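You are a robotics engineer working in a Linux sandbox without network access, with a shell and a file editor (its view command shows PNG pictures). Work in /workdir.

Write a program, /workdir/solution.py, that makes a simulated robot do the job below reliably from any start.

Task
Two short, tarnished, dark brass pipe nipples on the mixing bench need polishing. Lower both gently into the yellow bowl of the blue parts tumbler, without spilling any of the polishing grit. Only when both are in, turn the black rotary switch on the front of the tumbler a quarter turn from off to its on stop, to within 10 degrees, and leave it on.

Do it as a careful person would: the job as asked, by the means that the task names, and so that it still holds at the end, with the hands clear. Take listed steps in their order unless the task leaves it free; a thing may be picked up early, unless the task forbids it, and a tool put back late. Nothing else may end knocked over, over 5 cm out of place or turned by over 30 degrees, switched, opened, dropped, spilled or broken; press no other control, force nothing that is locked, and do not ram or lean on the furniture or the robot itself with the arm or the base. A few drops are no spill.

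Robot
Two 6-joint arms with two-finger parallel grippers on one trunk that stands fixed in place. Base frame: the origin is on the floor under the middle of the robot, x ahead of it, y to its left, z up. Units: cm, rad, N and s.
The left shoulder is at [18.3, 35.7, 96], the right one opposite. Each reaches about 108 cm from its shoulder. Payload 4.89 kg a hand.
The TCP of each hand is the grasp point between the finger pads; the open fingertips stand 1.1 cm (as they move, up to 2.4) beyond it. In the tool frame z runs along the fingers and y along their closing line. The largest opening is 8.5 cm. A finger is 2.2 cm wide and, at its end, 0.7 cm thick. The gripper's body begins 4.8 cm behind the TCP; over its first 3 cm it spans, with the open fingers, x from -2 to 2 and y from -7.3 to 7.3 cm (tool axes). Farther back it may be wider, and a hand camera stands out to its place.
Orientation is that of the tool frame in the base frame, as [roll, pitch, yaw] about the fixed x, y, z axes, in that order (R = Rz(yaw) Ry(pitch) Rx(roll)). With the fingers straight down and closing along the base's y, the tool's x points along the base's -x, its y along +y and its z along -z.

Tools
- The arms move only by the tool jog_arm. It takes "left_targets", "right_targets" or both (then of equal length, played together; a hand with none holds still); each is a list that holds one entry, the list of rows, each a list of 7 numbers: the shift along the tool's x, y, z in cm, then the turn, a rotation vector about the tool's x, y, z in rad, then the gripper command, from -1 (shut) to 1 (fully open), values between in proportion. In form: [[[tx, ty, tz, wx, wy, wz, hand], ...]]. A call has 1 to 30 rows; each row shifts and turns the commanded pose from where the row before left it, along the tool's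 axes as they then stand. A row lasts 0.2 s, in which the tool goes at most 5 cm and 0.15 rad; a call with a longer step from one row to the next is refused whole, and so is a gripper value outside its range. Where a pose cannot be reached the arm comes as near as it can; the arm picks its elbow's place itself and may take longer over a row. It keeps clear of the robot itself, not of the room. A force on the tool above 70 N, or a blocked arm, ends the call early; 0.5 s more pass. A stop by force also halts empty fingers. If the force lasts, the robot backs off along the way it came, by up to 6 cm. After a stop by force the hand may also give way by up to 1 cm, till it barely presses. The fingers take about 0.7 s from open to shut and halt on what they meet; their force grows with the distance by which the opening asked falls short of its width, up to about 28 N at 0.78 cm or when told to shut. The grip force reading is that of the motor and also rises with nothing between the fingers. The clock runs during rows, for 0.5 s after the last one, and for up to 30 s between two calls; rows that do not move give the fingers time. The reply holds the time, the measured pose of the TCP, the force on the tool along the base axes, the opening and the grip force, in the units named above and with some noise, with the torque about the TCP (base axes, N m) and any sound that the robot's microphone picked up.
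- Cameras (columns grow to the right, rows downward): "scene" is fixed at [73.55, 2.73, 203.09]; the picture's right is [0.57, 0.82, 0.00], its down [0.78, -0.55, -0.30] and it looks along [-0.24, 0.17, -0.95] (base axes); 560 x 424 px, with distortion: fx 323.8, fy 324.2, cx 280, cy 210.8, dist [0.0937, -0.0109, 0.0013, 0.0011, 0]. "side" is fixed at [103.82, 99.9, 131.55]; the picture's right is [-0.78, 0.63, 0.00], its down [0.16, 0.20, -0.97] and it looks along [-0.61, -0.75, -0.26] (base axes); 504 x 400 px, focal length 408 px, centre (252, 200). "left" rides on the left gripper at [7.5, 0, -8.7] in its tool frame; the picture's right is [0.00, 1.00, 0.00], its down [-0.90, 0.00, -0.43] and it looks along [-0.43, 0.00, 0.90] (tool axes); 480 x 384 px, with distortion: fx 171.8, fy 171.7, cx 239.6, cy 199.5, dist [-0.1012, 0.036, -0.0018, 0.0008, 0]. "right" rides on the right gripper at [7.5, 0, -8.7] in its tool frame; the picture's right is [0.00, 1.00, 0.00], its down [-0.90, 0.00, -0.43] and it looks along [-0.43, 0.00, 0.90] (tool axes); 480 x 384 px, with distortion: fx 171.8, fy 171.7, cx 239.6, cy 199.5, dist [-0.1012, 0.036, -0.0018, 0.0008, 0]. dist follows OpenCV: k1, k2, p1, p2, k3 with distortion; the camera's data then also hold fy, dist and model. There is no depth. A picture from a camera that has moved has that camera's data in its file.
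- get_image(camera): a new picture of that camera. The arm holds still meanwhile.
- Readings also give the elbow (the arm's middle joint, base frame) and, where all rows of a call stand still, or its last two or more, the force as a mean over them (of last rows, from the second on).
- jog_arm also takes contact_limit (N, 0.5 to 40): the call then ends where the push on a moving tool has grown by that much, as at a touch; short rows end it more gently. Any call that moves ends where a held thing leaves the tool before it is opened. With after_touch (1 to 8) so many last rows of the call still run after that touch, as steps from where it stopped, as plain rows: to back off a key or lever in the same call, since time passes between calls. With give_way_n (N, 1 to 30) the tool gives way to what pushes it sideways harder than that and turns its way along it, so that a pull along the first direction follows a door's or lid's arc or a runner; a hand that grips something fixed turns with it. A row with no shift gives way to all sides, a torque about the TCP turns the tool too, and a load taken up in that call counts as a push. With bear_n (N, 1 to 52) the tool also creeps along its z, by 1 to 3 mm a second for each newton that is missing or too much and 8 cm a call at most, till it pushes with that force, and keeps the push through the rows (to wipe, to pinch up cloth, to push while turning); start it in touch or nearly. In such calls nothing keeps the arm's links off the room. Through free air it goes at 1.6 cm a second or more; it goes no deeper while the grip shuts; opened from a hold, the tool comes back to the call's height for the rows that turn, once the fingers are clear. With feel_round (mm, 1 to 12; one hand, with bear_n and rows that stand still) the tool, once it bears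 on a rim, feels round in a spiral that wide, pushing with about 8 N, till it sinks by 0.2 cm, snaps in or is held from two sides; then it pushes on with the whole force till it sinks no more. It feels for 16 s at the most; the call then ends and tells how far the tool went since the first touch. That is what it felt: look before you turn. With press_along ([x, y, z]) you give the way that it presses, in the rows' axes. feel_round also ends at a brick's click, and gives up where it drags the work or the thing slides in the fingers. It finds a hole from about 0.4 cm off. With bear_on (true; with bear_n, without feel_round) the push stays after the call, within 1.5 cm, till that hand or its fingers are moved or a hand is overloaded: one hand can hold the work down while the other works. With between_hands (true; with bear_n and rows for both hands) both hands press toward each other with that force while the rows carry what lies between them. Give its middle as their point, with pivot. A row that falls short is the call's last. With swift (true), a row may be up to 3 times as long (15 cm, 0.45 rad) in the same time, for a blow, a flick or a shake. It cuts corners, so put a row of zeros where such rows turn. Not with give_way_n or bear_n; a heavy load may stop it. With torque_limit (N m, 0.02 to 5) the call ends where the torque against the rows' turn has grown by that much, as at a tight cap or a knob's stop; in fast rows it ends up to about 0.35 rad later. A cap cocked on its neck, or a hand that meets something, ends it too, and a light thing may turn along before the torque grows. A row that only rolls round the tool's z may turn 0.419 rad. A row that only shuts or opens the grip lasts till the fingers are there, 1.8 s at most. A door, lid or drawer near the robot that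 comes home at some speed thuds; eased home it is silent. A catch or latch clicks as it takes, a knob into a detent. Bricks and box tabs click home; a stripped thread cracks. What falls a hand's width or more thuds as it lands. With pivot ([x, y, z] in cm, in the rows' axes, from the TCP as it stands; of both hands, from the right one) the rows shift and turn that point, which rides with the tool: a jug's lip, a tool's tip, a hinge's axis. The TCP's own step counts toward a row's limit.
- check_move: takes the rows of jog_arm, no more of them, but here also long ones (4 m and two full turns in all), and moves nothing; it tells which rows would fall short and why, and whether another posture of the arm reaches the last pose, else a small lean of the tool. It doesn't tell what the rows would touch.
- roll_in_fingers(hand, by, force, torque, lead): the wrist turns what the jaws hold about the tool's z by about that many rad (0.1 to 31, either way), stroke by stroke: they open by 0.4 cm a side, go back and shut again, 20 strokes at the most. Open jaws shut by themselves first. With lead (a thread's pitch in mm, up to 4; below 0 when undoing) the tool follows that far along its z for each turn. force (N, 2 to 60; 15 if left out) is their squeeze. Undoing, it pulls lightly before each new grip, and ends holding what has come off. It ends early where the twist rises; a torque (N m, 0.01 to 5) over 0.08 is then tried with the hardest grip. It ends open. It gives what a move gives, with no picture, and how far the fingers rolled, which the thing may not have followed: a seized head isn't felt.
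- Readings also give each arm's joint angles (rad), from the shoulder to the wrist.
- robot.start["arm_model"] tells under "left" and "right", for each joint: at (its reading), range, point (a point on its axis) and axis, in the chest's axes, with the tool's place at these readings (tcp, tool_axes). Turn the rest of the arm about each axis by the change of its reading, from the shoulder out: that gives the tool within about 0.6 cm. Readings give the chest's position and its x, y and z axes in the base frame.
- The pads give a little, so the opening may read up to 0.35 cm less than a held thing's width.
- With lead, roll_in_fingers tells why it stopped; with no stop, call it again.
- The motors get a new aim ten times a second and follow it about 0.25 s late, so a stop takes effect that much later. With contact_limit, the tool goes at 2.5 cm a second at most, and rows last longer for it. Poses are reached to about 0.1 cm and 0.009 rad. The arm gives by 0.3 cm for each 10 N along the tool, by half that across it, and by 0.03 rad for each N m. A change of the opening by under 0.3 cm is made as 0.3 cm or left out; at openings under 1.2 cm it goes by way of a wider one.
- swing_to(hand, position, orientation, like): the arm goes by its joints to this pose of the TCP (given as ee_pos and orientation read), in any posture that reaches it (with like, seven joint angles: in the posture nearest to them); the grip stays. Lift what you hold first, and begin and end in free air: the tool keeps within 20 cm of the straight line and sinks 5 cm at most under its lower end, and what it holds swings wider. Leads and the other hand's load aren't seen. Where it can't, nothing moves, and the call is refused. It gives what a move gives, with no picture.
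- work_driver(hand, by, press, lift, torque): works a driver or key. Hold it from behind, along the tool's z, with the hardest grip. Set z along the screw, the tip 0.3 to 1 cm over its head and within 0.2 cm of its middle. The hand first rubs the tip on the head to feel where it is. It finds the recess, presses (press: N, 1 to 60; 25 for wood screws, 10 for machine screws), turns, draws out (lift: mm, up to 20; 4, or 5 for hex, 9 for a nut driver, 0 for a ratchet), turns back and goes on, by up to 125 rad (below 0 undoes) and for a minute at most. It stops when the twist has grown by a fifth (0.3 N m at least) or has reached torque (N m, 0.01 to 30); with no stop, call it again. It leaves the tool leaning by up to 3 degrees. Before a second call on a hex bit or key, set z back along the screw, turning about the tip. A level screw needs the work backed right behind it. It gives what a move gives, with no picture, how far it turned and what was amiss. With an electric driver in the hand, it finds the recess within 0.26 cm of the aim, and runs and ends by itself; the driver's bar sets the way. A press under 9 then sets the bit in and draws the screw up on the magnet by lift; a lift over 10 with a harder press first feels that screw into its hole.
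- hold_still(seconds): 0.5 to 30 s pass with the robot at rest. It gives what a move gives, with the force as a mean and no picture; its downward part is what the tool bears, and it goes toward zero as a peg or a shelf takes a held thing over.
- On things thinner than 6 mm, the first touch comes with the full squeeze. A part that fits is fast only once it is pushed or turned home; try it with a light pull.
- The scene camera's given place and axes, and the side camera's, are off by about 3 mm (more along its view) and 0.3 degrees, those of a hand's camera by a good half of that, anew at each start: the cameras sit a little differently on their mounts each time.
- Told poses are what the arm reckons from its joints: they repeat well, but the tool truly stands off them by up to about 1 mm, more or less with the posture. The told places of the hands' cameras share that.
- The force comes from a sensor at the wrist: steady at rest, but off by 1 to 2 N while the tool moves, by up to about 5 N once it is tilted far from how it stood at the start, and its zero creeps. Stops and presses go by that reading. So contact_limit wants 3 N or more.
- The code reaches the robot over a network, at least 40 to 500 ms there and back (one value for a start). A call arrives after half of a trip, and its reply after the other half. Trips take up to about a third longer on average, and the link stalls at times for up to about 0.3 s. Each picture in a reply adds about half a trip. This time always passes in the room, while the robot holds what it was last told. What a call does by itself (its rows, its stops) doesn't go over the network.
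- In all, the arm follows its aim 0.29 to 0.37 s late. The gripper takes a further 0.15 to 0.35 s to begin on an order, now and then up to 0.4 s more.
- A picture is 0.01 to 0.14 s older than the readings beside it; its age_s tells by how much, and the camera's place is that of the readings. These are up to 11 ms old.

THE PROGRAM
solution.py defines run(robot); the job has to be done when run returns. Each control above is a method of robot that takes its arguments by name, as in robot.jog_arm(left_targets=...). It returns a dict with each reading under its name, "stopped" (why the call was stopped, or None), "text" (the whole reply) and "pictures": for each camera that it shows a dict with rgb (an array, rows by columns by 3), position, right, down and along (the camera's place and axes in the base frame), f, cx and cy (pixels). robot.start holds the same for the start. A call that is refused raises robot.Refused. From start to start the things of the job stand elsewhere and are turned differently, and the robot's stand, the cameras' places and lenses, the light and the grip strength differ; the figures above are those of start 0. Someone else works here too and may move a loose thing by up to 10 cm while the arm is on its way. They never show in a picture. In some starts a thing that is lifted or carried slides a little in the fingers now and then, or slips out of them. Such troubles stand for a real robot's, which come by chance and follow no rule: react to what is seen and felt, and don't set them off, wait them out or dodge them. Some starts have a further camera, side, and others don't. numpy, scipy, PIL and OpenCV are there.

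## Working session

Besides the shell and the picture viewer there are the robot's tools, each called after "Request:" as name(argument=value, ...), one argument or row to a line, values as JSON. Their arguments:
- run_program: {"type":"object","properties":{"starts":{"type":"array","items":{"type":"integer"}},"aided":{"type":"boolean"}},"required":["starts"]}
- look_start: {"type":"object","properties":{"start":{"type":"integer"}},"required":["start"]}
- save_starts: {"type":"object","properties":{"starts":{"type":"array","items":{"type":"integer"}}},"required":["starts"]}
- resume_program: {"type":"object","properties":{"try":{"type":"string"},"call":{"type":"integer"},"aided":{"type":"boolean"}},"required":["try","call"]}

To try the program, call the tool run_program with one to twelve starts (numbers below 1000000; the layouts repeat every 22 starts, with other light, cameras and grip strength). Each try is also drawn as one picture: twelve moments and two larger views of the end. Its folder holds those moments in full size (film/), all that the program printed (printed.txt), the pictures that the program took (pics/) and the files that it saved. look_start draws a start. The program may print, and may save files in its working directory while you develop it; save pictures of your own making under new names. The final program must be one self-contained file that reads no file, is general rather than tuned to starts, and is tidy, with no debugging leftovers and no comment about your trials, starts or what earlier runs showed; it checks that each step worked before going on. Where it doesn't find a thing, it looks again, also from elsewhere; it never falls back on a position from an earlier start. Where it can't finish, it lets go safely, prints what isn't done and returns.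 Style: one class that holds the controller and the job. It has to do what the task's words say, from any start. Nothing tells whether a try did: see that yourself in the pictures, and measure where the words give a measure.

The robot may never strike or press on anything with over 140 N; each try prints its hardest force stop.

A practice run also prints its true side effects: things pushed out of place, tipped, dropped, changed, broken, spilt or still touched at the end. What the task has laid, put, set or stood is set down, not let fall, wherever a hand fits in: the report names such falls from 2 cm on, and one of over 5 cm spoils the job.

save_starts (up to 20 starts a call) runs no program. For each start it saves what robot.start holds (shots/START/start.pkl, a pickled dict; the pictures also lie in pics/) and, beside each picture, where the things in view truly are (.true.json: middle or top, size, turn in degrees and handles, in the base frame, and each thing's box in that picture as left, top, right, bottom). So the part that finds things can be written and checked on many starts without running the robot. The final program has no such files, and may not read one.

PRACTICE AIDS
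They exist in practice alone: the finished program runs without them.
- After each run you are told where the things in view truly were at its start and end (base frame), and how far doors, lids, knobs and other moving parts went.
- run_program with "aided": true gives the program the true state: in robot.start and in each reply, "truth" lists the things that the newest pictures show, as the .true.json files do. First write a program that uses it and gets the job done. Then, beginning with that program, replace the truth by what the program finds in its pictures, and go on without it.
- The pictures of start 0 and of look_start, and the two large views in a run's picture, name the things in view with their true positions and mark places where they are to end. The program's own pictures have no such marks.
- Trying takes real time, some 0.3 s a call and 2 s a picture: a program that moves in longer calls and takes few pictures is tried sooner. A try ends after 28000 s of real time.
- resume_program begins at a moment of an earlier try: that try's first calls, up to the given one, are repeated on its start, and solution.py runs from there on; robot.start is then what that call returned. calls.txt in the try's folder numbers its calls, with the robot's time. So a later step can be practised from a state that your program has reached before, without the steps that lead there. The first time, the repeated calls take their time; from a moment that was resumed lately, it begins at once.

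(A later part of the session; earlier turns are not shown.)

```bash
cd /workdir; ls; wc -l dev/job.py solution.py; cat dev/job.py | sed -n 1,420p
```

```text
cam.py
dev
mont.py
pics
runs
shots
solution.py
start0
summ.py
tr.py
  812 dev/job.py
  844 solution.py
 1656 total
"""Put two brass nipples into the parts tumbler, then switch the tumbler on.

The left arm does the work and finds everything with its own camera. Lengths are in cm and
angles in degrees. Once the tumbler is found, places are given in its frame: the origin is on
the bench under the middle of the bowl, x runs from the tumbler's front to its back, y to the
left and z up. A pose is a pair of place and tool axes, a nipple a pair of centre and axis.
"""
import itertools

import cv2
import numpy as np
from scipy.spatial import cKDTree
from scipy.spatial.transform import Rotation

UP = np.array([0.0, 0.0, 1.0])


class TumblerJob:
    """Controller for the left arm and its camera, and the steps of the job."""

    BENCH_HEIGHT = 88.0
    RIM_HEIGHT = 16.9
    GRIT_HEIGHT = 11.5
    TRAVEL_HEIGHT = 23.5
    KNOB = np.array([-12.15, -5.5, 4.0])

    # Boxes to keep clear of, each as its lowest and its highest corner.
    FIXTURES = np.array([
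        [[-10, -9.6, 0], [10, 9.6, 10]],            # housing
        [[-8.6, -8.6, 10], [-7.9, 8.6, 17]],        # the four walls of the bowl
        [[7.9, -8.6, 10], [8.6, 8.6, 17]],
        [[-8.6, -8.6, 10], [8.6, -7.9, 17]],
        [[-8.6, 7.9, 10], [8.6, 8.6, 17]],
        [[-12.7, -6.8, 2.7], [-10, -4.2, 5.3]],     # knob
        [[21, -200, -90], [60, 200, 150]],          # wall
        [[3, 7, 35], [22, 200, 150]],               # parts drawers
        [[5, -70, 26], [22, -24, 150]],             # first aid cabinet
    ])
    CLUTTER_LAYER = np.array([[[-39, -22, -5], [22, 200, 8]]])
    SCALE_BODY = np.array([[[-19.8, -15, -5], [14.5, 15, 6.3]]])
    TIN_WALLS = np.array([[[-6.1, -8.1, -5], [-5.6, 8.1, 7]], [[5.6, -8.1, -5], [6.1, 8.1, 7]],
                          [[-6.1, -8.1, -5], [6.1, -7.6, 7]], [[-6.1, 7.6, -5], [6.1, 8.1, 7]]])

    # Where the camera should be for a survey of the bench, and what it should look at.
    SURVEY = np.array([
        [[-27, -14, 38], [-23, -10, 0]], [[-43, -12, 38], [-34, -10, 0]], [[-43, 7, 38], [-35, 7, 0]],
        [[-43, 26, 38], [-35, 24, 0]], [[-27, 30, 38], [-22, 30, 0]], [[-27, 9, 38], [-23, 10, 0]],
        [[-14, 20, 38], [-2, 22, 0]],
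    ], float)
    BOWL_VIEWS = np.array([[[-14, 9, 38], [0, 0, 13]], [[-20, 0, 42], [0, 0, 13]], [[-14, -9, 38], [0, 0, 13]]], float)
    OVERVIEW = np.array([[-32, -3, 46], [-14, 0, 5]], float)

    PARKING = np.array([30.0, -27.0, 137.0])
    CAMERA = np.array([7.5, 0.0, -8.7])
    FULL_OPENING = 8.52

    def __init__(self, robot):
        self.robot = robot
        self.state = robot.start
        self.opening = self.FULL_OPENING
        self.origin, self.axes = np.zeros(3), np.eye(3)
        self.mount_error = np.zeros(3)
        self.bench_tone = None
        self.empty_bowl = []
        self.clutter = []
        self.nipples = []
        self.tried_grasps = []
        self.lifted_from = None
        self.undone = ['the nipples are not both in the bowl', 'the tumbler is not switched on']

    # ---- Geometry

    @staticmethod
    def turn(axis, angle):
        return Rotation.from_euler(axis, angle, degrees=True).as_matrix()

    @staticmethod
    def attitude(heading, lean, roll=0):
        """Tool axes with the fingers down, leaning toward the heading, and the camera behind."""
        return Rotation.from_euler('ZYZ', [heading, 180 - lean, -roll], degrees=True).as_matrix()

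    @staticmethod
    def direction(heading):
        return np.array([np.cos(np.radians(heading)), np.sin(np.radians(heading)), 0.0])

    @staticmethod
    def elevation(sine):
        return np.degrees(np.arcsin(min(abs(sine), 1)))

    @staticmethod
    def grid(xs, ys, z):
        return np.dstack([*np.meshgrid(xs, ys, indexing='ij'), np.full((len(xs), len(ys)), z)])

    @staticmethod
    def shifted(pose, shift):
        return pose[0] + shift, pose[1]

    def local(self, points):
        return (np.asarray(points) - self.origin) @ self.axes

    def move_frame(self, shift, turn):
        self.origin, self.axes = self.origin + self.axes @ shift, self.axes @ turn

    def tool(self, hand='left'):
        axes = Rotation.from_euler('xyz', self.state[hand + '_orientation']).as_matrix()
        return self.local(self.state[hand + '_ee_pos']), self.axes.T @ axes

    def foot(self):
        return self.local(self.arm_model('left')[0][0])

    def bearing(self, point):
        """Heading from the foot of the left arm to a point."""
        x, y, _ = point - self.foot()
        return np.degrees(np.arctan2(y, x))

    @staticmethod
    def ground(points):
        """Height of what lies under the points: the bench or the tumbler's base plate."""
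        return 0.7 * (np.abs(points[..., :2]).max(-1) < 13.4)

    def in_bowl(self, nipple):
        return np.abs(nipple[0][:2]).max() < 7.5 and nipple[0][2] > self.GRIT_HEIGHT - 1

    # ---- Arm model and clearance

    def arm_model(self, hand):
        """Joint points, joint axes, reference angles and tool pose, in the base frame."""
        model = self.robot.start['arm_model'][hand]
        chest = np.array(self.robot.start['chest axes'])
        offset = np.array(self.robot.start['chest position'])
        used = np.linalg.norm(model['axis'], axis=1) > 0.5
        points = np.array(model['point'])[used] @ chest + offset
        axes = np.array(model['axis'])[used] @ chest
        tool = np.array(model['tcp']) @ chest + offset, (np.array(model['tool_axes']) @ chest).T
        return points, axes, np.array(model['at'])[used], tool

    def joints(self, hand):
        return np.delete(self.state[hand + '_joint angles'], 2)

    def forward(self, hand, angles):
        """Joint points, joint axes, tool place and tool axes for each row of joint angles."""
        points, axes, reference, (tcp, tool_axes) = self.arm_model(hand)
        turn, shift = np.tile(np.eye(3), (len(angles), 1, 1)), np.zeros((len(angles), 3))
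        moved_points, moved_axes = [], []
        for point, axis, change in zip(points, axes, (angles - reference).T):
            moved_points.append(turn @ point + shift)
            moved_axes.append(turn @ axis)
            turn = turn @ Rotation.from_rotvec(np.outer(change, axis)).as_matrix()
            shift = moved_points[-1] - turn @ point
        return (self.local(np.stack(moved_points, 1)), np.stack(moved_axes, 1) @ self.axes,
                self.local(turn @ tcp + shift), self.axes.T @ turn @ tool_axes)

    def inverse(self, places, attitudes):
        """Joint angles of the left arm in its present posture, and whether they reach with ease."""
        angles = np.tile(self.joints('left'), (len(places), 1))
        low = np.array([-2.9, -1.6, 0.25, -1.1, 0.4, -2.9])
        high = np.array([2.9, 1.9, 2.6, 4.7, 2.75, 2.9])
        for _ in range(25):
            points, axes, tcp, tool_axes = self.forward('left', angles)
            twist = Rotation.from_matrix(attitudes @ tool_axes.transpose(0, 2, 1)).as_rotvec()
            error = np.hstack([(places - tcp) / 30, twist])
            jacobian = np.concatenate([np.cross(axes, tcp[:, None] - points) / 30, axes], 2)
            normal = jacobian @ jacobian.transpose(0, 2, 1) + 1e-3 * np.eye(6)
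            step = np.linalg.solve(normal, jacobian @ error[..., None])[..., 0]
            step /= np.maximum(1, np.abs(step).max(1, keepdims=True) / 0.3)
            angles = np.clip(angles + step, low, high)
        return angles, np.linalg.norm(error, axis=1) < 0.003

    def link_spheres(self, hand, angles):
        """Centres of spheres, 6 cm in radius, that cover the arm from the shoulder on."""
        points, _, tcp, tool_axes = self.forward(hand, angles)
        foot, shoulder, elbow, wrist_1, wrist_2, _ = points.transpose(1, 0, 2)
        chain = [shoulder + 0.25 * (shoulder - foot), shoulder, elbow + shoulder - foot,
                 elbow, wrist_1, wrist_2, tcp - 24.2 * tool_axes[..., 2]]
        return np.stack([a + share * (b - a) for a, b in zip(chain, chain[1:])
                         for share in (0, 0.25, 0.5, 0.75)] + chain[-1:], 1)

    @staticmethod
    def hand_spheres(opening):
        """Rows of x, y, z (tool axes) and radius that cover the gripper and its camera."""
        half = opening / 2
        finger = [(0.6, half + 0.5, z, 0.55) for z in (1.8, 0.7, -0.4)]
        finger += [(0.5, half + 0.65, -1.5, 0.7), (0.6, half + 1.0, -2.4, 0.85), (0.6, half + 2.5, -2.8, 0.85),
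                   (0.7, half / 2 + 4.25, -5.1, 1.0), (0.9, 6.0, -7.5, 1.0)]
        spheres = [(x * a, y * b, z, r) for x, y, z, r in finger for a in (-1, 1) for b in (-1, 1)]
        return np.array(spheres + [(0, -1.8, -7, 2.3), (0, 1.8, -7, 2.3), (0, 0, -12.5, 4.2),
                                   (0, 0, -17, 4.0), (-4, 0, -10, 2.6), (5, 0, -11.7, 1.3),
                                   (8.1, 0, -10, 2.3)])

    @staticmethod
    def box_distance(points, boxes):
        """Distance from each point to the nearest box; below zero inside."""
        x, y, z = np.moveaxis(points, -1, 0)
        nearest = np.inf
        for middle, half in zip(boxes.mean(1), np.ptp(boxes, axis=1) / 2):
            gap = np.array([np.abs(side - m) - h for side, m, h in zip((x, y, z), middle, half)])
            nearest = np.minimum(nearest, np.linalg.norm(np.maximum(gap, 0), axis=0) + np.minimum(gap.max(0), 0))
        return nearest

    @staticmethod
    def nipple_distance(points, nipple):
        centre, axis = nipple
        radial = np.linalg.norm(np.cross(points - centre, axis), axis=-1)
        return np.maximum(radial - 1.7, np.abs((points - centre) @ axis) - 2.5)

    def arm_room(self, places, attitudes):
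        """Room round the arm's links at each pose; minus infinity where it is out of reach."""
        angles, reached = self.inverse(places, attitudes)
        links = self.link_spheres('left', angles)
        other_tcp, other_axes = self.tool('right')
        other = cKDTree(np.vstack([self.link_spheres('right', self.joints('right')[None])[0],
                                   other_tcp - np.outer([3, 10, 17], other_axes[:, 2])]))
        room = np.minimum(self.box_distance(links, np.vstack([self.FIXTURES, self.CLUTTER_LAYER])),
                          other.query(links)[0] - 9).min(1) - 6
        return np.where(reached, np.minimum(room, other.query(places)[0] - 18), -np.inf)

    def hand_room(self, places, attitudes, opening, target):
        """Room round the hand at each pose. Gaps to the ground and the target count for more."""
        points, shut = (places[:, None] + self.hand_spheres(width)[:, :3] @ attitudes.transpose(0, 2, 1)
                        for width in (opening, 4.0))
        radii = self.hand_spheres(opening)[:, 3]
        gaps = [self.box_distance(points, self.FIXTURES) - radii, 5 * (shut[..., 2] - self.ground(points) - radii)]
        gaps += [self.box_distance((points - middle) @ axes, boxes) - radii for middle, axes, boxes in self.clutter]
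        gaps += [(self.nipple_distance(points, nipple) - radii) * (2 if nipple is target else 1)
                 for nipple in self.nipples]
        return np.min(gaps, (0, 2))

    def choose(self, options, openings, target=None):
        """The best of several pairs of cost and poses: its poses, its opening and its room."""
        costs, plans = zip(*options)
        places, attitudes = (np.array(column) for column in zip(*itertools.chain(*plans)))
        room = np.minimum(self.arm_room(places, attitudes),
                          [self.hand_room(places, attitudes, opening, target) for opening in openings])
        room = room.reshape(len(openings), len(plans), -1).min(2)
        worth = np.minimum(room, 2) + 3 * np.minimum(room - 0.5, 0) - costs
        width, best = np.unravel_index(np.argmax(worth), worth.shape)
        return plans[best], openings[width], room[width, best]

    # ---- Planning

    def plan_view(self, camera, target):
        """A pose with the camera near the given place and the target clear of the fingers."""
        options = []
        for x, y in itertools.product((-12, -6, 0, 6, 12), (-16, -8, 0)):
            place = camera + [x, y, 0]
            if np.linalg.norm((place - self.foot())[:2]) < 25:
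                continue
            for offset, lean in itertools.product(range(-50, 51, 25), (-10, 0, 10, 20, 30)):
                axes = self.attitude(self.bearing(place) + offset, lean)
                behind, beside, depth = (target - place) @ axes
                cost = 0.05 * np.hypot(x, y) + 1.5 * abs(behind / depth + 0.09) + 0.5 * abs(beside / depth)
                options.append((cost + 0.006 * abs(offset), [(place - axes @ self.CAMERA, axes)]))
        if options:
            (pose,), _, room = self.choose(options, [self.FULL_OPENING])
            if room > 0.5:
                return pose
        return None

    def grasp_options(self, nipple, shifts):
        """Costs and poses for grips across or along the nipple, shifted along the tool's x and up."""
        centre, axis = nipple
        bearing = self.bearing(centre)
        gate = np.array([min(centre[0], -6), centre[1]])
        gate = np.r_[gate * min(1, 15 / np.abs(gate).max()), self.TRAVEL_HEIGHT]
        tried = [line for place, line in self.tried_grasps if np.linalg.norm(place - centre) < 2.5]
        for offset, lean, roll in itertools.product(range(-90, 91, 15), (0, 10, 20, 27, 34, 42), range(-105, 106, 15)):
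            axes = self.attitude(bearing + offset, lean, roll)
            skew = self.elevation(axes[:, 1] @ axis)
            if abs(offset + roll) > 105 or 28 < skew < 66:
                continue
            cost = 0.03 * min(skew, 90 - skew) + 0.7 * (skew > 45) + 0.003 * abs(offset) + 0.005 * abs(roll)
            cost += 0.01 * abs(lean - 20) + sum(abs(axes[:, 1] @ line) > 0.95 for line in tried)
            for slide, rise in shifts:
                grip = centre - 1.3 * axes[:, 2] + slide * axes[:, 0] + rise * (1 + abs(axis[2])) * UP
                hover = grip + 8.8 * UP
                places = gate, (gate + hover) / 2, hover, grip + 3 * UP, grip
                yield cost + 0.6 * abs(slide) + rise, [(place, axes) for place in places]

    def plan_grasp(self, nipple):
        """Poses from beside the bowl down to a grip on the nipple, their opening and their room."""
        for shifts in [(0, 0)], list(itertools.product((-0.7, 0, 0.7), (0, 0.5))):
            poses, opening, room = self.choose(self.grasp_options(nipple, shifts), [6.2, 5.4, 4.6, 7.4], nipple)
            if room > 1.5:
                break
        return poses, opening, room

    def plan_release(self, held, opening):
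        """Poses from over the bowl down to the grit for a nipple given in tool axes, and their room."""
        centre, axis = held
        bearing = self.bearing(np.zeros(3))
        uprightness = self.elevation(self.tool()[1][2] @ axis)
        others = [nipple for nipple in self.nipples if self.in_bowl(nipple)]
        options = []
        for side, offset, lean in itertools.product(range(0, 360, 45), range(-45, 46, 15), (0, 10, 20, 27, 34)):
            axes = self.attitude(bearing + offset, lean)
            slope = abs(axes[2] @ axis)
            spot = 3.3 * self.direction(side) + (self.GRIT_HEIGHT + 2.5 * slope + 1.6 * np.sqrt(1 - slope ** 2)) * UP
            cost = sum(max(0, 4.2 - self.nipple_distance(spot, nipple)) for nipple in others)
            cost += 0.1 * (3.3 - spot[0]) + 0.003 * abs(offset) + 0.04 * abs(self.elevation(slope) - uprightness)
            down = spot - axes @ centre
            places = np.array([min(down[0], 1), down[1], self.TRAVEL_HEIGHT]), down + 2.5 * UP, down
            options.append((cost, [(place, axes) for place in places]))
        poses, _, room = self.choose(options, [opening])
        return poses, room

    def knob_pose(self, roll, back=0.0):
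        """The fingertips round the knob from above, rolled about its axis, or drawn back from it."""
        axes = self.turn('x', roll) @ self.attitude(0, 18)
        return self.KNOB - axes @ [-0.1, 0, 1.1 + back], axes

    # ---- Motion

    def jog(self, rows, hand='left', **limits):
        """Play rows of shifts and turns; returns why they were stopped, or None."""
        grip = 2 * self.opening / self.FULL_OPENING - 1 if hand == 'left' else 1
        rows = [[*map(float, row), grip] for row in rows]
        for first in range(0, len(rows), 30):
            self.state = self.robot.jog_arm(**{hand + '_targets': [rows[first:first + 30]]}, **limits)
            if self.state['stopped']:
                return self.state['stopped']
        return None

    def move(self, *poses, hand='left', step=4.0, **limits):
        """Take a hand through the poses in steps of at most so many cm; True if it arrived."""
        rows = []
        for (start, axes), (end, end_axes) in zip([self.tool(hand), *poses], poses):
            twist = Rotation.from_matrix(axes.T @ end_axes).as_rotvec()
            count = int(max(np.linalg.norm(end - start) / step, np.linalg.norm(twist) / 0.14)) + 1
            for share in np.r_[0.5, np.ones(count - 1), 0.5] if count > 2 else np.ones(count):
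                rows.append(np.r_[axes.T @ (end - start), twist] * share / count)
                axes = axes @ Rotation.from_rotvec(twist * share / count).as_matrix()
        stopped = self.jog(rows + [np.zeros(6)], hand, **limits)
        return not stopped and np.linalg.norm(self.tool(hand)[0] - poses[-1][0]) < 0.7

    def set_opening(self, opening, **limits):
        self.opening = min(opening, self.FULL_OPENING)
        self.jog([np.zeros(6)], **limits)

    def holds(self):
        """Whether the shut fingers have a nipple between them, crosswise or lengthwise."""
        self.state = self.robot.hold_still(seconds=0.5)
        return self.opening == 0 and 2.7 < self.state['left_opening'] < 5.9

    def rise(self):
        """Draw the hand up out of whatever it is in, to the height at which it travels."""
        place, axes = self.tool()
        if place[2] < self.TRAVEL_HEIGHT - 1:
            clear = place + min(7, self.TRAVEL_HEIGHT - place[2]) * UP
            back = clear + axes[:, 2] * (self.TRAVEL_HEIGHT - clear[2]) / axes[2, 2]
            self.move((clear, axes), (back, axes), step=2)

    # ---- Pictures

    def look(self, camera='left'):
        """A picture, its tones (log yellowness, greenness, lightness) and where it is clear of the fingers."""
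        picture = self.robot.get_image(camera=camera)['pictures'][camera]
        return self.developed(picture, self.opening if camera == 'left' else None)

    @staticmethod
    def developed(picture, opening):
        red, green, blue = cv2.split(np.log(cv2.GaussianBlur(picture['rgb'].astype(np.float32), (0, 0), 0.7) + 4))
        clear = np.ones_like(red)
        if opening is not None:
            gap = int(6.5 * opening)
            clear[220:] = 0
            clear[:300, 240 - gap:240 + gap] = 1
        return dict(picture, tones=np.dstack([green - blue, green - red, green]), clear=clear)

    def lens(self, view):
        """Place of a view's camera, and rows of its right, down and along."""
        axes = np.array([view['right'], view['down'], view['along']]) @ self.axes
        return self.local(view['position']) + self.mount_error @ axes, axes

    def pixels(self, view, points):
        """Columns and rows at which a view shows the points."""
        camera, axes = self.lens(view)
        x, y, depth = np.moveaxis(((points - camera) @ axes.T).astype(np.float32), -1, 0)
        x, y = (np.clip(side / np.maximum(depth, 1e-3), -2, 2) for side in (x, y))
        k1, k2, p1, p2, k3 = map(float, view.get('dist', np.zeros(5)))
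        square = x * x + y * y
        gain = 1 + square * (k1 + square * (k2 + square * k3)) + 2 * (p1 * y + p2 * x)
        return (float(view['cx']) + float(view['f']) * (x * gain + p2 * square),
                float(view['cy']) + float(view.get('fy', view['f'])) * (y * gain + p1 * square))

    def sample(self, view, image, points):
        """Values of a view's image at a 2-D array of points; zero outside the picture."""
        return cv2.remap(image, *self.pixels(view, points), cv2.INTER_LINEAR)

    def silhouette(self, view, points):
        """Mask of the pixels that a convex body with these corners fills."""
        corners = np.column_stack(self.pixels(view, points)).round().astype(np.int32)
        return cv2.fillConvexPoly(np.zeros(view['clear'].shape, np.uint8), cv2.convexHull(corners), 1) > 0

    @staticmethod
    def ramp(values, threshold, width):
        return np.clip((values - threshold) / width, -1, 1).astype(np.float32)

    def tumbler_maps(self, view):
        """How well each pixel fits the bowl, the housing and a label, from -1 to 1."""
        yellow, green, light = cv2.split(view['tones'] - np.median(view['tones'], (0, 1)))
        warmth = yellow - green
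        relief = cv2.morphologyEx(light, cv2.MORPH_TOPHAT, np.ones((17, 17)))
        label = np.minimum(self.ramp(relief, 0.3, 0.3), self.ramp(warmth, -0.35, 0.3))
        maps = np.dstack([self.ramp(warmth, 0.42, 0.15), self.ramp(-warmth, 0.4, 0.2), label])
        return view['clear'][..., None] * maps

    def nipple_maps(self, view):
        """How well each pixel fits a nipple's olive side, brass end and dark bore, from -1 to 1."""
        yellow, green, light = cv2.split(view['tones'] - self.bench_tone)
        outline = self.rounded_square(9.0, 3.0)
        bowl = self.silhouette(view, np.vstack([outline + 10 * UP, outline + self.RIM_HEIGHT * UP]))
        brassy, dark = self.ramp(yellow, 0.22, 0.12), self.ramp(-light, 0.35, 0.25)
        side = np.minimum.reduce([brassy, dark, self.ramp(green, -0.22, 0.06)])
        end = np.maximum(np.minimum(brassy, self.ramp(green, -0.45, 0.1)), self.ramp(light, 0.6, 0.2))
        bore = np.minimum(self.ramp(yellow, 0.1, 0.2), dark)
        return (view['clear'] * ~bowl)[..., None] * np.dstack([side, np.minimum(end, 0.7), np.minimum(bore, 0.7)])

    def cover_maps(self, view, empty):
        """How surely each pixel has lost the pattern of the grit that a view of the empty bowl shows."""
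        camera, axes = self.lens(view)
```

```bash
cd /workdir; cat dev/job.py | sed -n 421,900p; cat dev/logwrap.py; cat dev/show.sh
```

```text
        lens = np.array([[view['f'], 0, view['cx']], [0, view.get('fy', view['f']), view['cy']], [0, 0, 1]])
        pixels = np.dstack(np.indices(view['clear'].shape, float)[::-1])
        slopes = cv2.undistortPoints(pixels.reshape(-1, 1, 2), lens, np.array(view.get('dist', np.zeros(5))))
        rays = slopes.reshape(pixels.shape) @ axes[:2] + axes[2]
        floor = camera + rays * (self.GRIT_HEIGHT - camera[2]) / np.minimum(rays[..., 2:], -0.01)
        lights = self.sample(empty, empty['tones'], floor)[..., 2], view['tones'][..., 2]
        before, now = (light - cv2.GaussianBlur(light, (0, 0), 2) for light in lights)
        shared, old, new, darkening = (cv2.GaussianBlur(image, (0, 0), 2)
                                       for image in (before * now, before ** 2, now ** 2, lights[0] - lights[1]))
        covered = self.ramp(-shared / (np.maximum(old, new) + 1e-4), -0.36, 0.3)
        side = np.minimum(covered, self.ramp(darkening, 0.05, 0.2))
        return (view['clear'] * (np.abs(floor[..., :2]).max(-1) < 6.8))[..., None] * np.dstack([side, covered, covered])

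    # ---- Shapes: rows of place, outward normal times area, and the map that should fit there

    @staticmethod
    def patch(corner, side, other_side, pitch, kind):
        sides = np.array([side, other_side], float)
        counts = np.ceil(np.linalg.norm(sides, axis=1) / pitch).astype(int)
        return [np.r_[corner + (np.array(cell) + 0.5) / counts @ sides, np.cross(*sides) / counts.prod(), kind]
                for cell in np.ndindex(*counts)]

    def prism(self, outline, low, high, pitch, kind):
        return [row for a, b in zip(outline, np.roll(outline, -1, 0))
                for row in self.patch(a + low * UP, b - a, (high - low) * UP, pitch, kind)]

    def rounded_square(self, half, radius):
        return np.array([(half - radius) * np.sqrt(2) * self.direction(corner) + radius * self.direction(corner + arc)
                         for corner in (45, 135, 225, 315) for arc in (-45, -15, 15, 45)])

    def tumbler_shape(self):
        rim = self.rounded_square(8.5, 3.0)
        rows = self.prism(rim, 11, self.RIM_HEIGHT, 1.5, 0)
        rows += self.prism(self.rounded_square(9.8, 2.0), 1.5, 10, 2.0, 1)
        for a, b in zip(rim, np.roll(rim, -1, 0)):
            for outer, inner in (1, 0.95), (0.95, 0.88), (0.88, 0.75), (0.75, 0):
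                across = (outer + inner) / 2 * (b - a)
                rows += self.patch(inner * (a + b) / 2 - across / 2 + self.RIM_HEIGHT * UP,
                                   (outer - inner) * (a + b) / 2, across, (9, 3), 0)
        return np.array(rows)

    def label_shape(self):
        """The name plate and the labels "off" and "on" on the tumbler's front."""
        labels = (-2, 8, 7.1, 8.9), (-4.75, -2.45, 5, 6), (-8.45, -6.15, 5, 6)
        return np.vstack([self.patch([-10, right, low], (high - low) * UP, [0, left - right, 0], 0.3, 2)
                          for right, left, low, high in labels])

    def nipple_shape(self):
        circle = np.array([self.direction(angle) for angle in range(0, 360, 20)])
        rows = self.prism(1.52 * circle, -2.5, -0.8, 0.9, 0) + self.prism(1.7 * circle, -0.8, 0.8, 0.9, 0)
        rows += self.prism(1.52 * circle, 0.8, 2.5, 0.9, 0)
        for end, radial in itertools.product((-UP, UP), circle):
            rows += [np.r_[1.28 * radial + 2.5 * end, 0.21 * end, 1], np.r_[0.65 * radial + 2.5 * end, 0.19 * end, 2]]
        return np.array(rows)

    def finger_shape(self):
        """The ends of the open fingers in tool axes, with strips of background beside them."""
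        inner, tip = self.FULL_OPENING / 2, 0.87
        finger = np.vstack([self.patch([-1.1, inner, tip], [0, 0, -2], [2.2, 0, 0], 0.15, 0),
                            self.patch([1.1, inner, tip], [0, 0, -0.6], [0, 0.7, 0], 0.15, 0),
                            self.patch([-1.1, inner, tip], [2.2, 0, 0], [0, 0, 0.6], 0.15, 1),
                            self.patch([-1.1, inner, tip], [-0.6, 0, 0], [0, 0, -2], 0.15, 1),
                            self.patch([1.1, inner, tip], [0, 0.7, 0], [0, 0, 0.6], 0.15, 1)])
        return np.vstack([finger, finger * [1, -1, 1, 1, -1, 1, 1]])

    def pointer_shape(self):
        """The knob's white bar, pointing up from its middle, with the black face on both sides."""
        return np.vstack([self.patch([0, right, 0.15], 0.95 * UP, [0, 0.3, 0], 0.08, kind)
                          for right, kind in ((-0.45, 0), (-0.15, 1), (0.15, 0))])

    # ---- Finding things

    def evidence(self, shape, views, maps, centres, turns):
        """For each view and pose: the fit summed over the solid angle of the shape, and that angle."""
        points = centres[:, None] + shape[:, :3] @ turns.transpose(0, 2, 1)
        normals = shape[:, 3:6] @ turns.transpose(0, 2, 1)
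        sums, angles = [], []
        for view, image in zip(views, maps):
            rays = self.lens(view)[0] - points
            filled = np.maximum((normals * rays).sum(-1), 0) / (rays * rays).sum(-1) ** 1.5
            values = self.sample(view, image, points)[:, np.arange(len(shape)), shape[:, 6].astype(int)]
            sums.append((filled * values).sum(1))
            angles.append(filled.sum(1) + 1e-9)
        return np.array(sums), np.array(angles)

    def fit(self, shape, views, maps, centre, turn, spread):
        """The pose near a given one at which a shape fits best, and each view's mean fit there.

        The spread gives the first steps of the search along and round the three axes. A view in
        which the shape is hidden counts for little.
        """
        chance = np.random.default_rng(0)
        for scale in np.geomspace(1, 0.04, 30):
            steps = np.vstack([np.zeros(6), chance.normal(size=(40, 6)) * spread * scale])
            centres = centre + steps[:, :3]
            turns = Rotation.from_rotvec(steps[:, 3:], degrees=True).as_matrix() @ turn
            sums, angles = self.evidence(shape, views, maps, centres, turns)
            best = np.argmax((np.maximum(sums, 0) + 0.02 * (sums + angles)).sum(0))
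            centre, turn = centres[best], turns[best]
        return centre, turn, np.maximum(sums[:, best] / angles[:, best], 0)

    def spot_tumbler(self, view):
        """Set the frame roughly from one view, with the front toward the arm; True if it shows the bowl."""
        maps = self.tumbler_maps(view)
        plane = self.grid(np.arange(35, 121), np.arange(-60, 81), self.BENCH_HEIGHT + 14)
        warm = np.maximum(self.sample(view, maps, plane)[..., 0], 0)
        match = cv2.blur(warm, (13, 13)) - cv2.blur(warm, (33, 33))
        spot = plane[np.unravel_index(np.argmax(match), match.shape)] - 14 * UP
        fits = [self.fit(self.tumbler_shape(), [view], [maps], spot, self.turn('z', heading), [2, 2, 0, 0, 0, 10])
                for heading in (0, 30, 60)]
        centre, turn, quality = max(fits, key=lambda fit: fit[2][0])
        sides = [turn @ self.turn('z', quarter) for quarter in (0, 90, 180, 270)]
        self.move_frame(centre, max(sides, key=lambda axes: axes[:, 0] @ self.direction(self.bearing(centre))))
        return quality[0] > 0.4

    def refine_tumbler(self, views, spread):
        """Correct the frame from several views; True if they show the tumbler and its labels."""
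        maps = [self.tumbler_maps(view) for view in views]
        shift, turn, body = self.fit(self.tumbler_shape(), views, maps, np.zeros(3), np.eye(3),
                                     spread * np.array([1, 1, 1, 0, 0, 2]))
        shift, turn, labels = self.fit(self.label_shape(), views, maps, shift, turn, [0.3, 0.3, 0.3, 0, 0, 0])
        self.move_frame(shift, turn)
        return body.max() > 0.6 and labels.max() > 0.1

    def calibrate(self, views):
        """Measure how the camera sits on its mount from the fingers, and the colour of the bench."""
        light = np.max([view['tones'][..., 2] for view in views], 0)
        background = self.ramp(light, np.median(light[:220]) - 0.55, 0.35)
        place, axes = self.tool()
        seen, _, quality = self.fit(self.finger_shape(), views[-1:], [np.dstack([-background, background])],
                                    place, axes, [0.3, 0.3, 0.3, 0, 0, 0])
        if quality[0] > 0.4:
            self.mount_error = self.lens(views[-1])[1] @ (place - seen)
        bench = self.grid(np.arange(-38, -14), np.arange(-19, 26), 0.0)
        tones = [self.sample(view, view['tones'], bench)[self.sample(view, view['clear'], bench) > 0.99]
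                 for view in views]
        self.bench_tone = np.median(np.vstack(tones), 0)

    def find_box(self, views, size, height, headings, boxes):
        """Add a thing to the clutter where the views agree on a level rectangle, its top edge."""
        pitch = 0.25
        plane = self.grid(np.arange(-50, 22, pitch), np.arange(-26, 66, pitch), height)
        edges, count = [], 0
        for view in views:
            light = self.sample(view, view['tones'], plane)[..., 2]
            clear = cv2.erode(self.sample(view, view['clear'], plane), np.ones((5, 5))) > 0.99
            slope = cv2.Sobel(light, -1, 1, 0) + 1j * cv2.Sobel(light, -1, 0, 1)
            edges.append(clear * slope ** 2 / (np.abs(slope) ** 2 + 0.16))
            count = count + clear
        agreement = (np.abs(sum(edges)) ** 2 - (np.abs(edges) ** 2).sum(0)) / np.maximum(count * (count - 1), 2)
        agreement = cv2.GaussianBlur(np.clip(agreement, -0.3, 0.3), (0, 0), 0.8)
        for middle, axes, taken in [(np.zeros(3), np.eye(3), self.FIXTURES[:1] * 1.2)] + self.clutter:
            agreement[self.box_distance((plane - middle) @ axes, taken) < 1.5] = -0.05
        matches = []
        for heading in headings:
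            corners = cv2.boxPoints(((90, 90), np.array(size[::-1]) / pitch, -heading)).round().astype(np.int32)
            outline = cv2.polylines(np.zeros((181, 181), np.float32), [corners], True, 1)
            match = cv2.filter2D(agreement, -1, outline / outline.sum(), borderType=cv2.BORDER_CONSTANT)
            cell = np.unravel_index(np.argmax(match), match.shape)
            matches.append((match[cell], plane[cell] - height * UP, self.turn('z', heading)))
        quality, middle, axes = max(matches, key=lambda match: match[0])
        if quality > 0.07:
            self.clutter.append((middle, axes, boxes))
        return quality

    def settled(self, centre, axis):
        """A nipple that stands or lies on the ground, set exactly on it; any other as it is."""
        ground = self.ground(centre)
        if abs(axis[2]) > 0.85 and centre[2] < ground + 3.4:
            return np.r_[centre[:2], ground + 2.5], UP
        if abs(axis[2]) < 0.5 and centre[2] < ground + 2.3:
            return np.r_[centre[:2], np.clip(centre[2], 1.7, ground + 1.9)], axis * (1 - UP) / np.hypot(*axis[:2])
        return centre, axis

    def find_nipples(self, views, maps, space, spread):
        """Up to two nipples near a grid of places, standing or lying, on which at least two views agree."""
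        shape = self.nipple_shape()
        turns = np.array([np.eye(3)] + [self.attitude(heading, 90) for heading in range(0, 180, 30)])
        found = []
        for _ in range(2):
            votes = sum(self.sample(view, cv2.GaussianBlur(np.maximum(image[..., 0], 0), (0, 0), 3), space)
                        for view, image in zip(views, maps))
            fits = []
            for _ in range(4):
                spot = space[np.unravel_index(np.argmax(votes), votes.shape)]
                votes[np.linalg.norm(space - spot, axis=-1) < 4] = 0
                sums, _ = self.evidence(shape, views, maps, np.tile(spot, (len(turns), 1)), turns)
                for turn in turns[[0, 1 + np.argmax(np.maximum(sums, 0).sum(0)[1:])]]:
                    fits.append(self.fit(shape, views, maps, spot, turn, spread))
            centre, turn, quality = max(fits, key=lambda fit: fit[2].sum())
            self.dbg.append((centre, turn[:, 2], quality))
            if np.sort(quality)[-2] < 0.27 or np.linalg.norm(space - centre, axis=-1).min() > 3:
                break
            found.append(self.settled(centre, turn[:, 2]))
            for view, image in zip(views, maps):
                covered = self.silhouette(view, centre + 1.1 * shape[:, :3] @ turn.T)
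                image[covered] = np.minimum(image[covered], 0)
        return found
    dbg = []

    def still_there(self, nipple):
        """Whether a new picture shows the top of the nipple at its place."""
        view = self.look()
        centre, axis = nipple
        turn = Rotation.align_vectors([axis], [UP])[0].as_matrix()
        shape = self.nipple_shape()
        top = shape[shape[:, :3] @ turn[2] > 0.9]
        sums, angles = self.evidence(top, [view], [self.nipple_maps(view)], centre[None], turn[None])
        self.dbg.append(('there', sums / angles))
        return sums.item() > 0.1 * angles.item()

    def knob_angle(self):
        """How far the knob is turned from off, read from its pointer."""
        face = self.KNOB - [0.5, 0, 0]
        disc = face + 0.9 * np.roll(self.grid(np.linspace(-1, 1, 25), np.linspace(-0.3, 1, 17), 0), 1, -1)
        for lookout in (0, 7), (15, 4), (-15, 4):
            self.move(self.knob_pose(*lookout))
            view = self.look()
            light = view['tones'][..., 2].copy()
            dark, bright = np.percentile(self.sample(view, light, disc), [40, 98])
            white = self.ramp(light, 0.4 * dark + 0.6 * bright, 0.4 * (bright - dark) + 0.01)
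            fits = [self.fit(self.pointer_shape(), [view], [np.dstack([-white, white])], face,
                             self.turn('x', angle), [0, 0.08, 0.08, 10, 0, 0]) for angle in (-45, 0, 45)]
            seen, turn, quality = max(fits, key=lambda fit: fit[2][0])
            self.dbg.append((seen - face, quality, bright - dark))
            if bright - dark > 0.25 and quality[0] > 0.25:
                return 45 + np.degrees(np.arctan2(turn[2, 1], turn[1, 1]))
        raise RuntimeError("the switch's pointer could not be seen")

    # ---- The job

    def find_tumbler(self):
        """Spot the tumbler from the scene camera, or else from the hand, and confirm it from near by."""
        lookouts = [(np.array([42.0, y, 135.0]), self.attitude(heading, 25)) for y, heading in ((45, -15), (15, -25))]
        for lookout in [None] + lookouts:
            if lookout:
                self.move(lookout)
            first = self.look('left' if lookout else 'scene')
            pose = self.spot_tumbler(first) and self.plan_view(*self.OVERVIEW)
            if pose and self.move(pose) and self.refine_tumbler([first, self.look()], 1.0):
                return
            self.origin, self.axes = np.zeros(3), np.eye(3)
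        raise RuntimeError('the tumbler was not found')

    def tour(self, poses):
        """Views from those of the poses that the hand can get to, each with its pose in the base frame."""
        self.opening = self.FULL_OPENING
        return [dict(self.look(), pose=(self.origin + self.axes @ pose[0], self.axes @ pose[1]))
                for pose in poses if pose and self.move(pose)]

    def survey(self, shift):
        """Look over the whole bench and into the bowl, and note the nipples and the clutter."""
        views = self.tour([self.plan_view(camera + shift, target) for camera, target in self.SURVEY])
        if len(views) < 3:
            raise RuntimeError('the hand could not get a view of the bench')
        if not self.empty_bowl:
            self.empty_bowl = bowl_views = self.tour([self.plan_view(*view) for view in self.BOWL_VIEWS])
            self.calibrate(views + bowl_views)
            if not self.refine_tumbler(views + bowl_views, 0.5):
                raise RuntimeError('the tumbler was not seen from near by')
        else:
            bowl_views = self.tour([(self.local(view['pose'][0]), self.axes.T @ view['pose'][1])
                                    for view in self.empty_bowl])
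        if len(bowl_views) < max(len(self.empty_bowl), 2):
            raise RuntimeError('the hand could not get a view into the bowl')
        views += bowl_views
        self.clutter = []
        self.dbg.append([self.find_box(views, (11.8, 15.8), 7.0, range(-90, 90, 3), self.TIN_WALLS),
        self.find_box(views, (26, 28.6), 6.2, range(-30, 31, 3), self.SCALE_BODY)])
        bench = np.vstack([self.grid(np.arange(-46, 22), np.arange(-26, 54), z) for z in (2, 5, 8)])
        bowl = self.grid(np.arange(-6, 6.5, 0.5), np.arange(-6, 6.5, 0.5), self.GRIT_HEIGHT + 1.9)
        maps = list(map(self.nipple_maps, views))
        self.nipples = self.find_nipples(views, maps, bench, [0.7, 0.7, 0.7, 12, 12, 12])
        maps = list(map(self.cover_maps, bowl_views, self.empty_bowl))
        self.nipples += self.find_nipples(bowl_views, maps, bowl, [0.7, 0.7, 0, 0, 0, 12])

    def pick(self, nipple):
        """Grip a nipple and lift it to beside the bowl; returns it in tool axes, or None on a miss."""
        (gate, _, hover, _, grip), self.opening, room = self.plan_grasp(nipple)
        self.dbg.append(('grasp', room, self.opening, grip[1][:, 2], grip[1][:, 1]))
        centre, axis = nipple
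        self.tried_grasps.append((centre, grip[1][:, 1]))
        if room < -1 or not self.move(gate, hover) or not self.still_there(nipple):
            return None
        if not self.move(grip, contact_limit=5):
            self.move(self.shifted(self.tool(), 0.5 * UP))
        if np.linalg.norm(self.tool()[0] - grip[0]) > 1 + abs(axis[2]):
            return None
        width = self.opening
        self.set_opening(0)
        if not self.holds():
            self.set_opening(width)
            return None
        self.lifted_from = place, axes = self.tool()
        self.nipples = [other for other in self.nipples if other is not nipple]
        self.move(hover, gate, step=3)
        held_axis = axis @ axes
        if abs(held_axis[1]) < 0.7:
            held_axis[1] = 0
        held = (centre - place) @ axes * [1, 0, 1], held_axis / np.linalg.norm(held_axis)
        return held if self.holds() else None

    def lower_into_bowl(self, held):
        """Lower the held nipple till it meets the grit and let go; True if that came about."""
        opening = self.state['left_opening'] + 1.4
        for _ in range(3):
            (over, near, down), room = self.plan_release(held, opening)
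            self.dbg.append(('release', room, down[0]))
            if room < -0.5 or not self.move(over, step=3):
                return False
            if self.move(near, step=1.5, contact_limit=4):
                self.move(self.shifted(down, -1.5 * UP), step=0.25, contact_limit=3)
            if not self.holds():
                return False
            place, axes = self.tool()
            if place[2] < down[0][2] + 1.8:
                self.set_opening(opening)
                return self.move(self.shifted(near, UP), over, step=1.5)
            self.nipples.append((down[0] + axes @ held[0], UP))
            self.move(over, step=1.5)
        return False

    def let_go(self):
        """Set a nipple that is still held back where it was, and draw the hand up."""
        if self.holds():
            self.rise()
            place, axes = self.lifted_from
            self.move((np.r_[min(place[0], -6), place[1], self.TRAVEL_HEIGHT], axes), (place + 8 * UP, axes), step=2)
            self.move((place - UP, axes), step=0.4, contact_limit=3)
            self.set_opening(self.state['left_opening'] + 1.4)
        self.rise()

    def load_bowl(self):
        """Bring nipples into the bowl one by one, till a survey shows both there."""
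        lowered = 0
        shifts = itertools.cycle(np.array([[4, 6, 4], [-4, -6, -3], [6, -4, 0]]))
        shift = np.zeros(3)
        for _ in range(12):
            self.survey(shift)
            outside = [nipple for nipple in self.nipples if not self.in_bowl(nipple)]
            inside = len(self.nipples) - len(outside)
            if (inside == 2 and (lowered >= 2 or not outside)) or (lowered >= 2 and inside and not outside and shift.any()):
                return
            held = outside and self.pick(min(outside, key=self.order))
            if held and self.lower_into_bowl(held):
                lowered += 1
            shift = np.zeros(3) if outside else next(shifts)
            self.let_go()
        raise RuntimeError('a nipple could not be found or brought into the bowl')

    def order(self, nipple):
        """Nipples that gave less trouble come first, and of those the nearer."""
        return sum(np.linalg.norm(place - nipple[0]) < 2.5 for place, _ in self.tried_grasps), nipple[0][0]

    def switch_on(self):
        """Turn the knob in strokes, the last one a little beyond its stop, and read its pointer."""
        self.opening = 4.6
        if not self.move(self.knob_pose(0, 21), self.knob_pose(0, 7)):
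            raise RuntimeError('the hand could not get to the switch')
        angle = self.knob_angle()
        for _ in range(5):
            before, half = angle, np.clip(98 - angle, 10, 48) / 2
            self.move(self.knob_pose(-half, 4))
            if self.move(self.knob_pose(-half), step=0.6, contact_limit=6):
                self.set_opening(0)
                self.move(*[self.knob_pose(roll) for roll in np.linspace(-half, half, 13)[1:]])
                self.dbg.append(('turn', self.state['left_contact_force'], self.state['left_torque'], [x for x in self.state['text'].split('\n') if 'sound' in x or 'hear' in x]))
                self.set_opening(4.6)
            place, axes = self.tool()
            self.move((place - 5 * axes[:, 2], axes), step=1.5)
            angle = self.knob_angle()
            self.dbg.append(('angle', angle))
            if angle > 84 or (angle > 80 and angle - before < half):
                return
        raise RuntimeError('the switch did not reach its on stop')

    def run(self):
        try:
            place, axes = self.tool('right')
            self.move((self.PARKING, axes), hand='right')
            self.find_tumbler()
            for step in self.load_bowl, self.switch_on:
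                step()
                self.undone.pop(0)
            print('Done: both nipples are in the bowl and the tumbler is on.')
        except (RuntimeError, self.robot.Refused) as reason:
            print(f'Not done: {" and ".join(self.undone)}, because {reason}.')
        self.let_go()


def run(robot):
    TumblerJob(robot).run()


import json
np.set_printoptions(precision=2, suppress=True, linewidth=200)
class Logged(TumblerJob):
    log = []
    tag = 'start'
    def flush(self):
        for d in self.dbg: print('  ', *d, file=open('dbg.txt', 'a'))
        self.dbg.clear()
    def note(self, *a):
        self.flush(); print(self.state['clock'], *a, file=open('dbg.txt', 'a'))
    def look(self, camera='left'):
        import inspect
        r = self.robot.get_image(camera=camera)
        self.log.append(dict(tag=[f.function for f in inspect.stack()[1:] if f.function[0] != '<'][0], camera=camera, truth=r.get('truth', []), tool=[a.tolist() for a in self.tool()], opening=self.opening, origin=self.origin.tolist(), axes=self.axes.tolist(), joints=[self.state['left_joint angles'], self.state['right_joint angles']], clock=self.state['clock']))
        json.dump(self.log, open('log.json', 'w'), default=lambda a: np.asarray(a).tolist())
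        return self.developed(r['pictures'][camera], self.opening if camera == 'left' else None)
    def move(self, *p, **k):
        ok = super().move(*p, **k)
        if not ok: self.note('not arrived', self.state['stopped'], self.tool()[0], p[-1][0], self.state['left_opening'])
        return ok
    def survey(self, *a):
        super().survey(*a); self.note('survey', self.nipples, [(c[0], round(np.degrees(np.arctan2(c[1][1, 0], c[1][0, 0])))) for c in self.clutter], self.mount_error)
    def pick(self, n):
        r = super().pick(n); self.note('pick', r, self.state['left_opening']); return r
    def lower_into_bowl(self, h):
        r = super().lower_into_bowl(h); self.note('lowered', r); return r
def run(robot):
    j = Logged(robot)
    try: j.run()
    finally: j.note('end')
#!/bin/bash
for d in "$@"; do echo "== $d"; sed -e 's/array(//g; s/np.float[0-9]*//g; s/  */ /g; s/the commanded pose now.*tool got//; s/the force on the tool changed by as much as was asked/CONTACT/; s/\[0\., 0\., 1\.\]/UP/g' $d/dbg.txt | cut -c1-260; done
```

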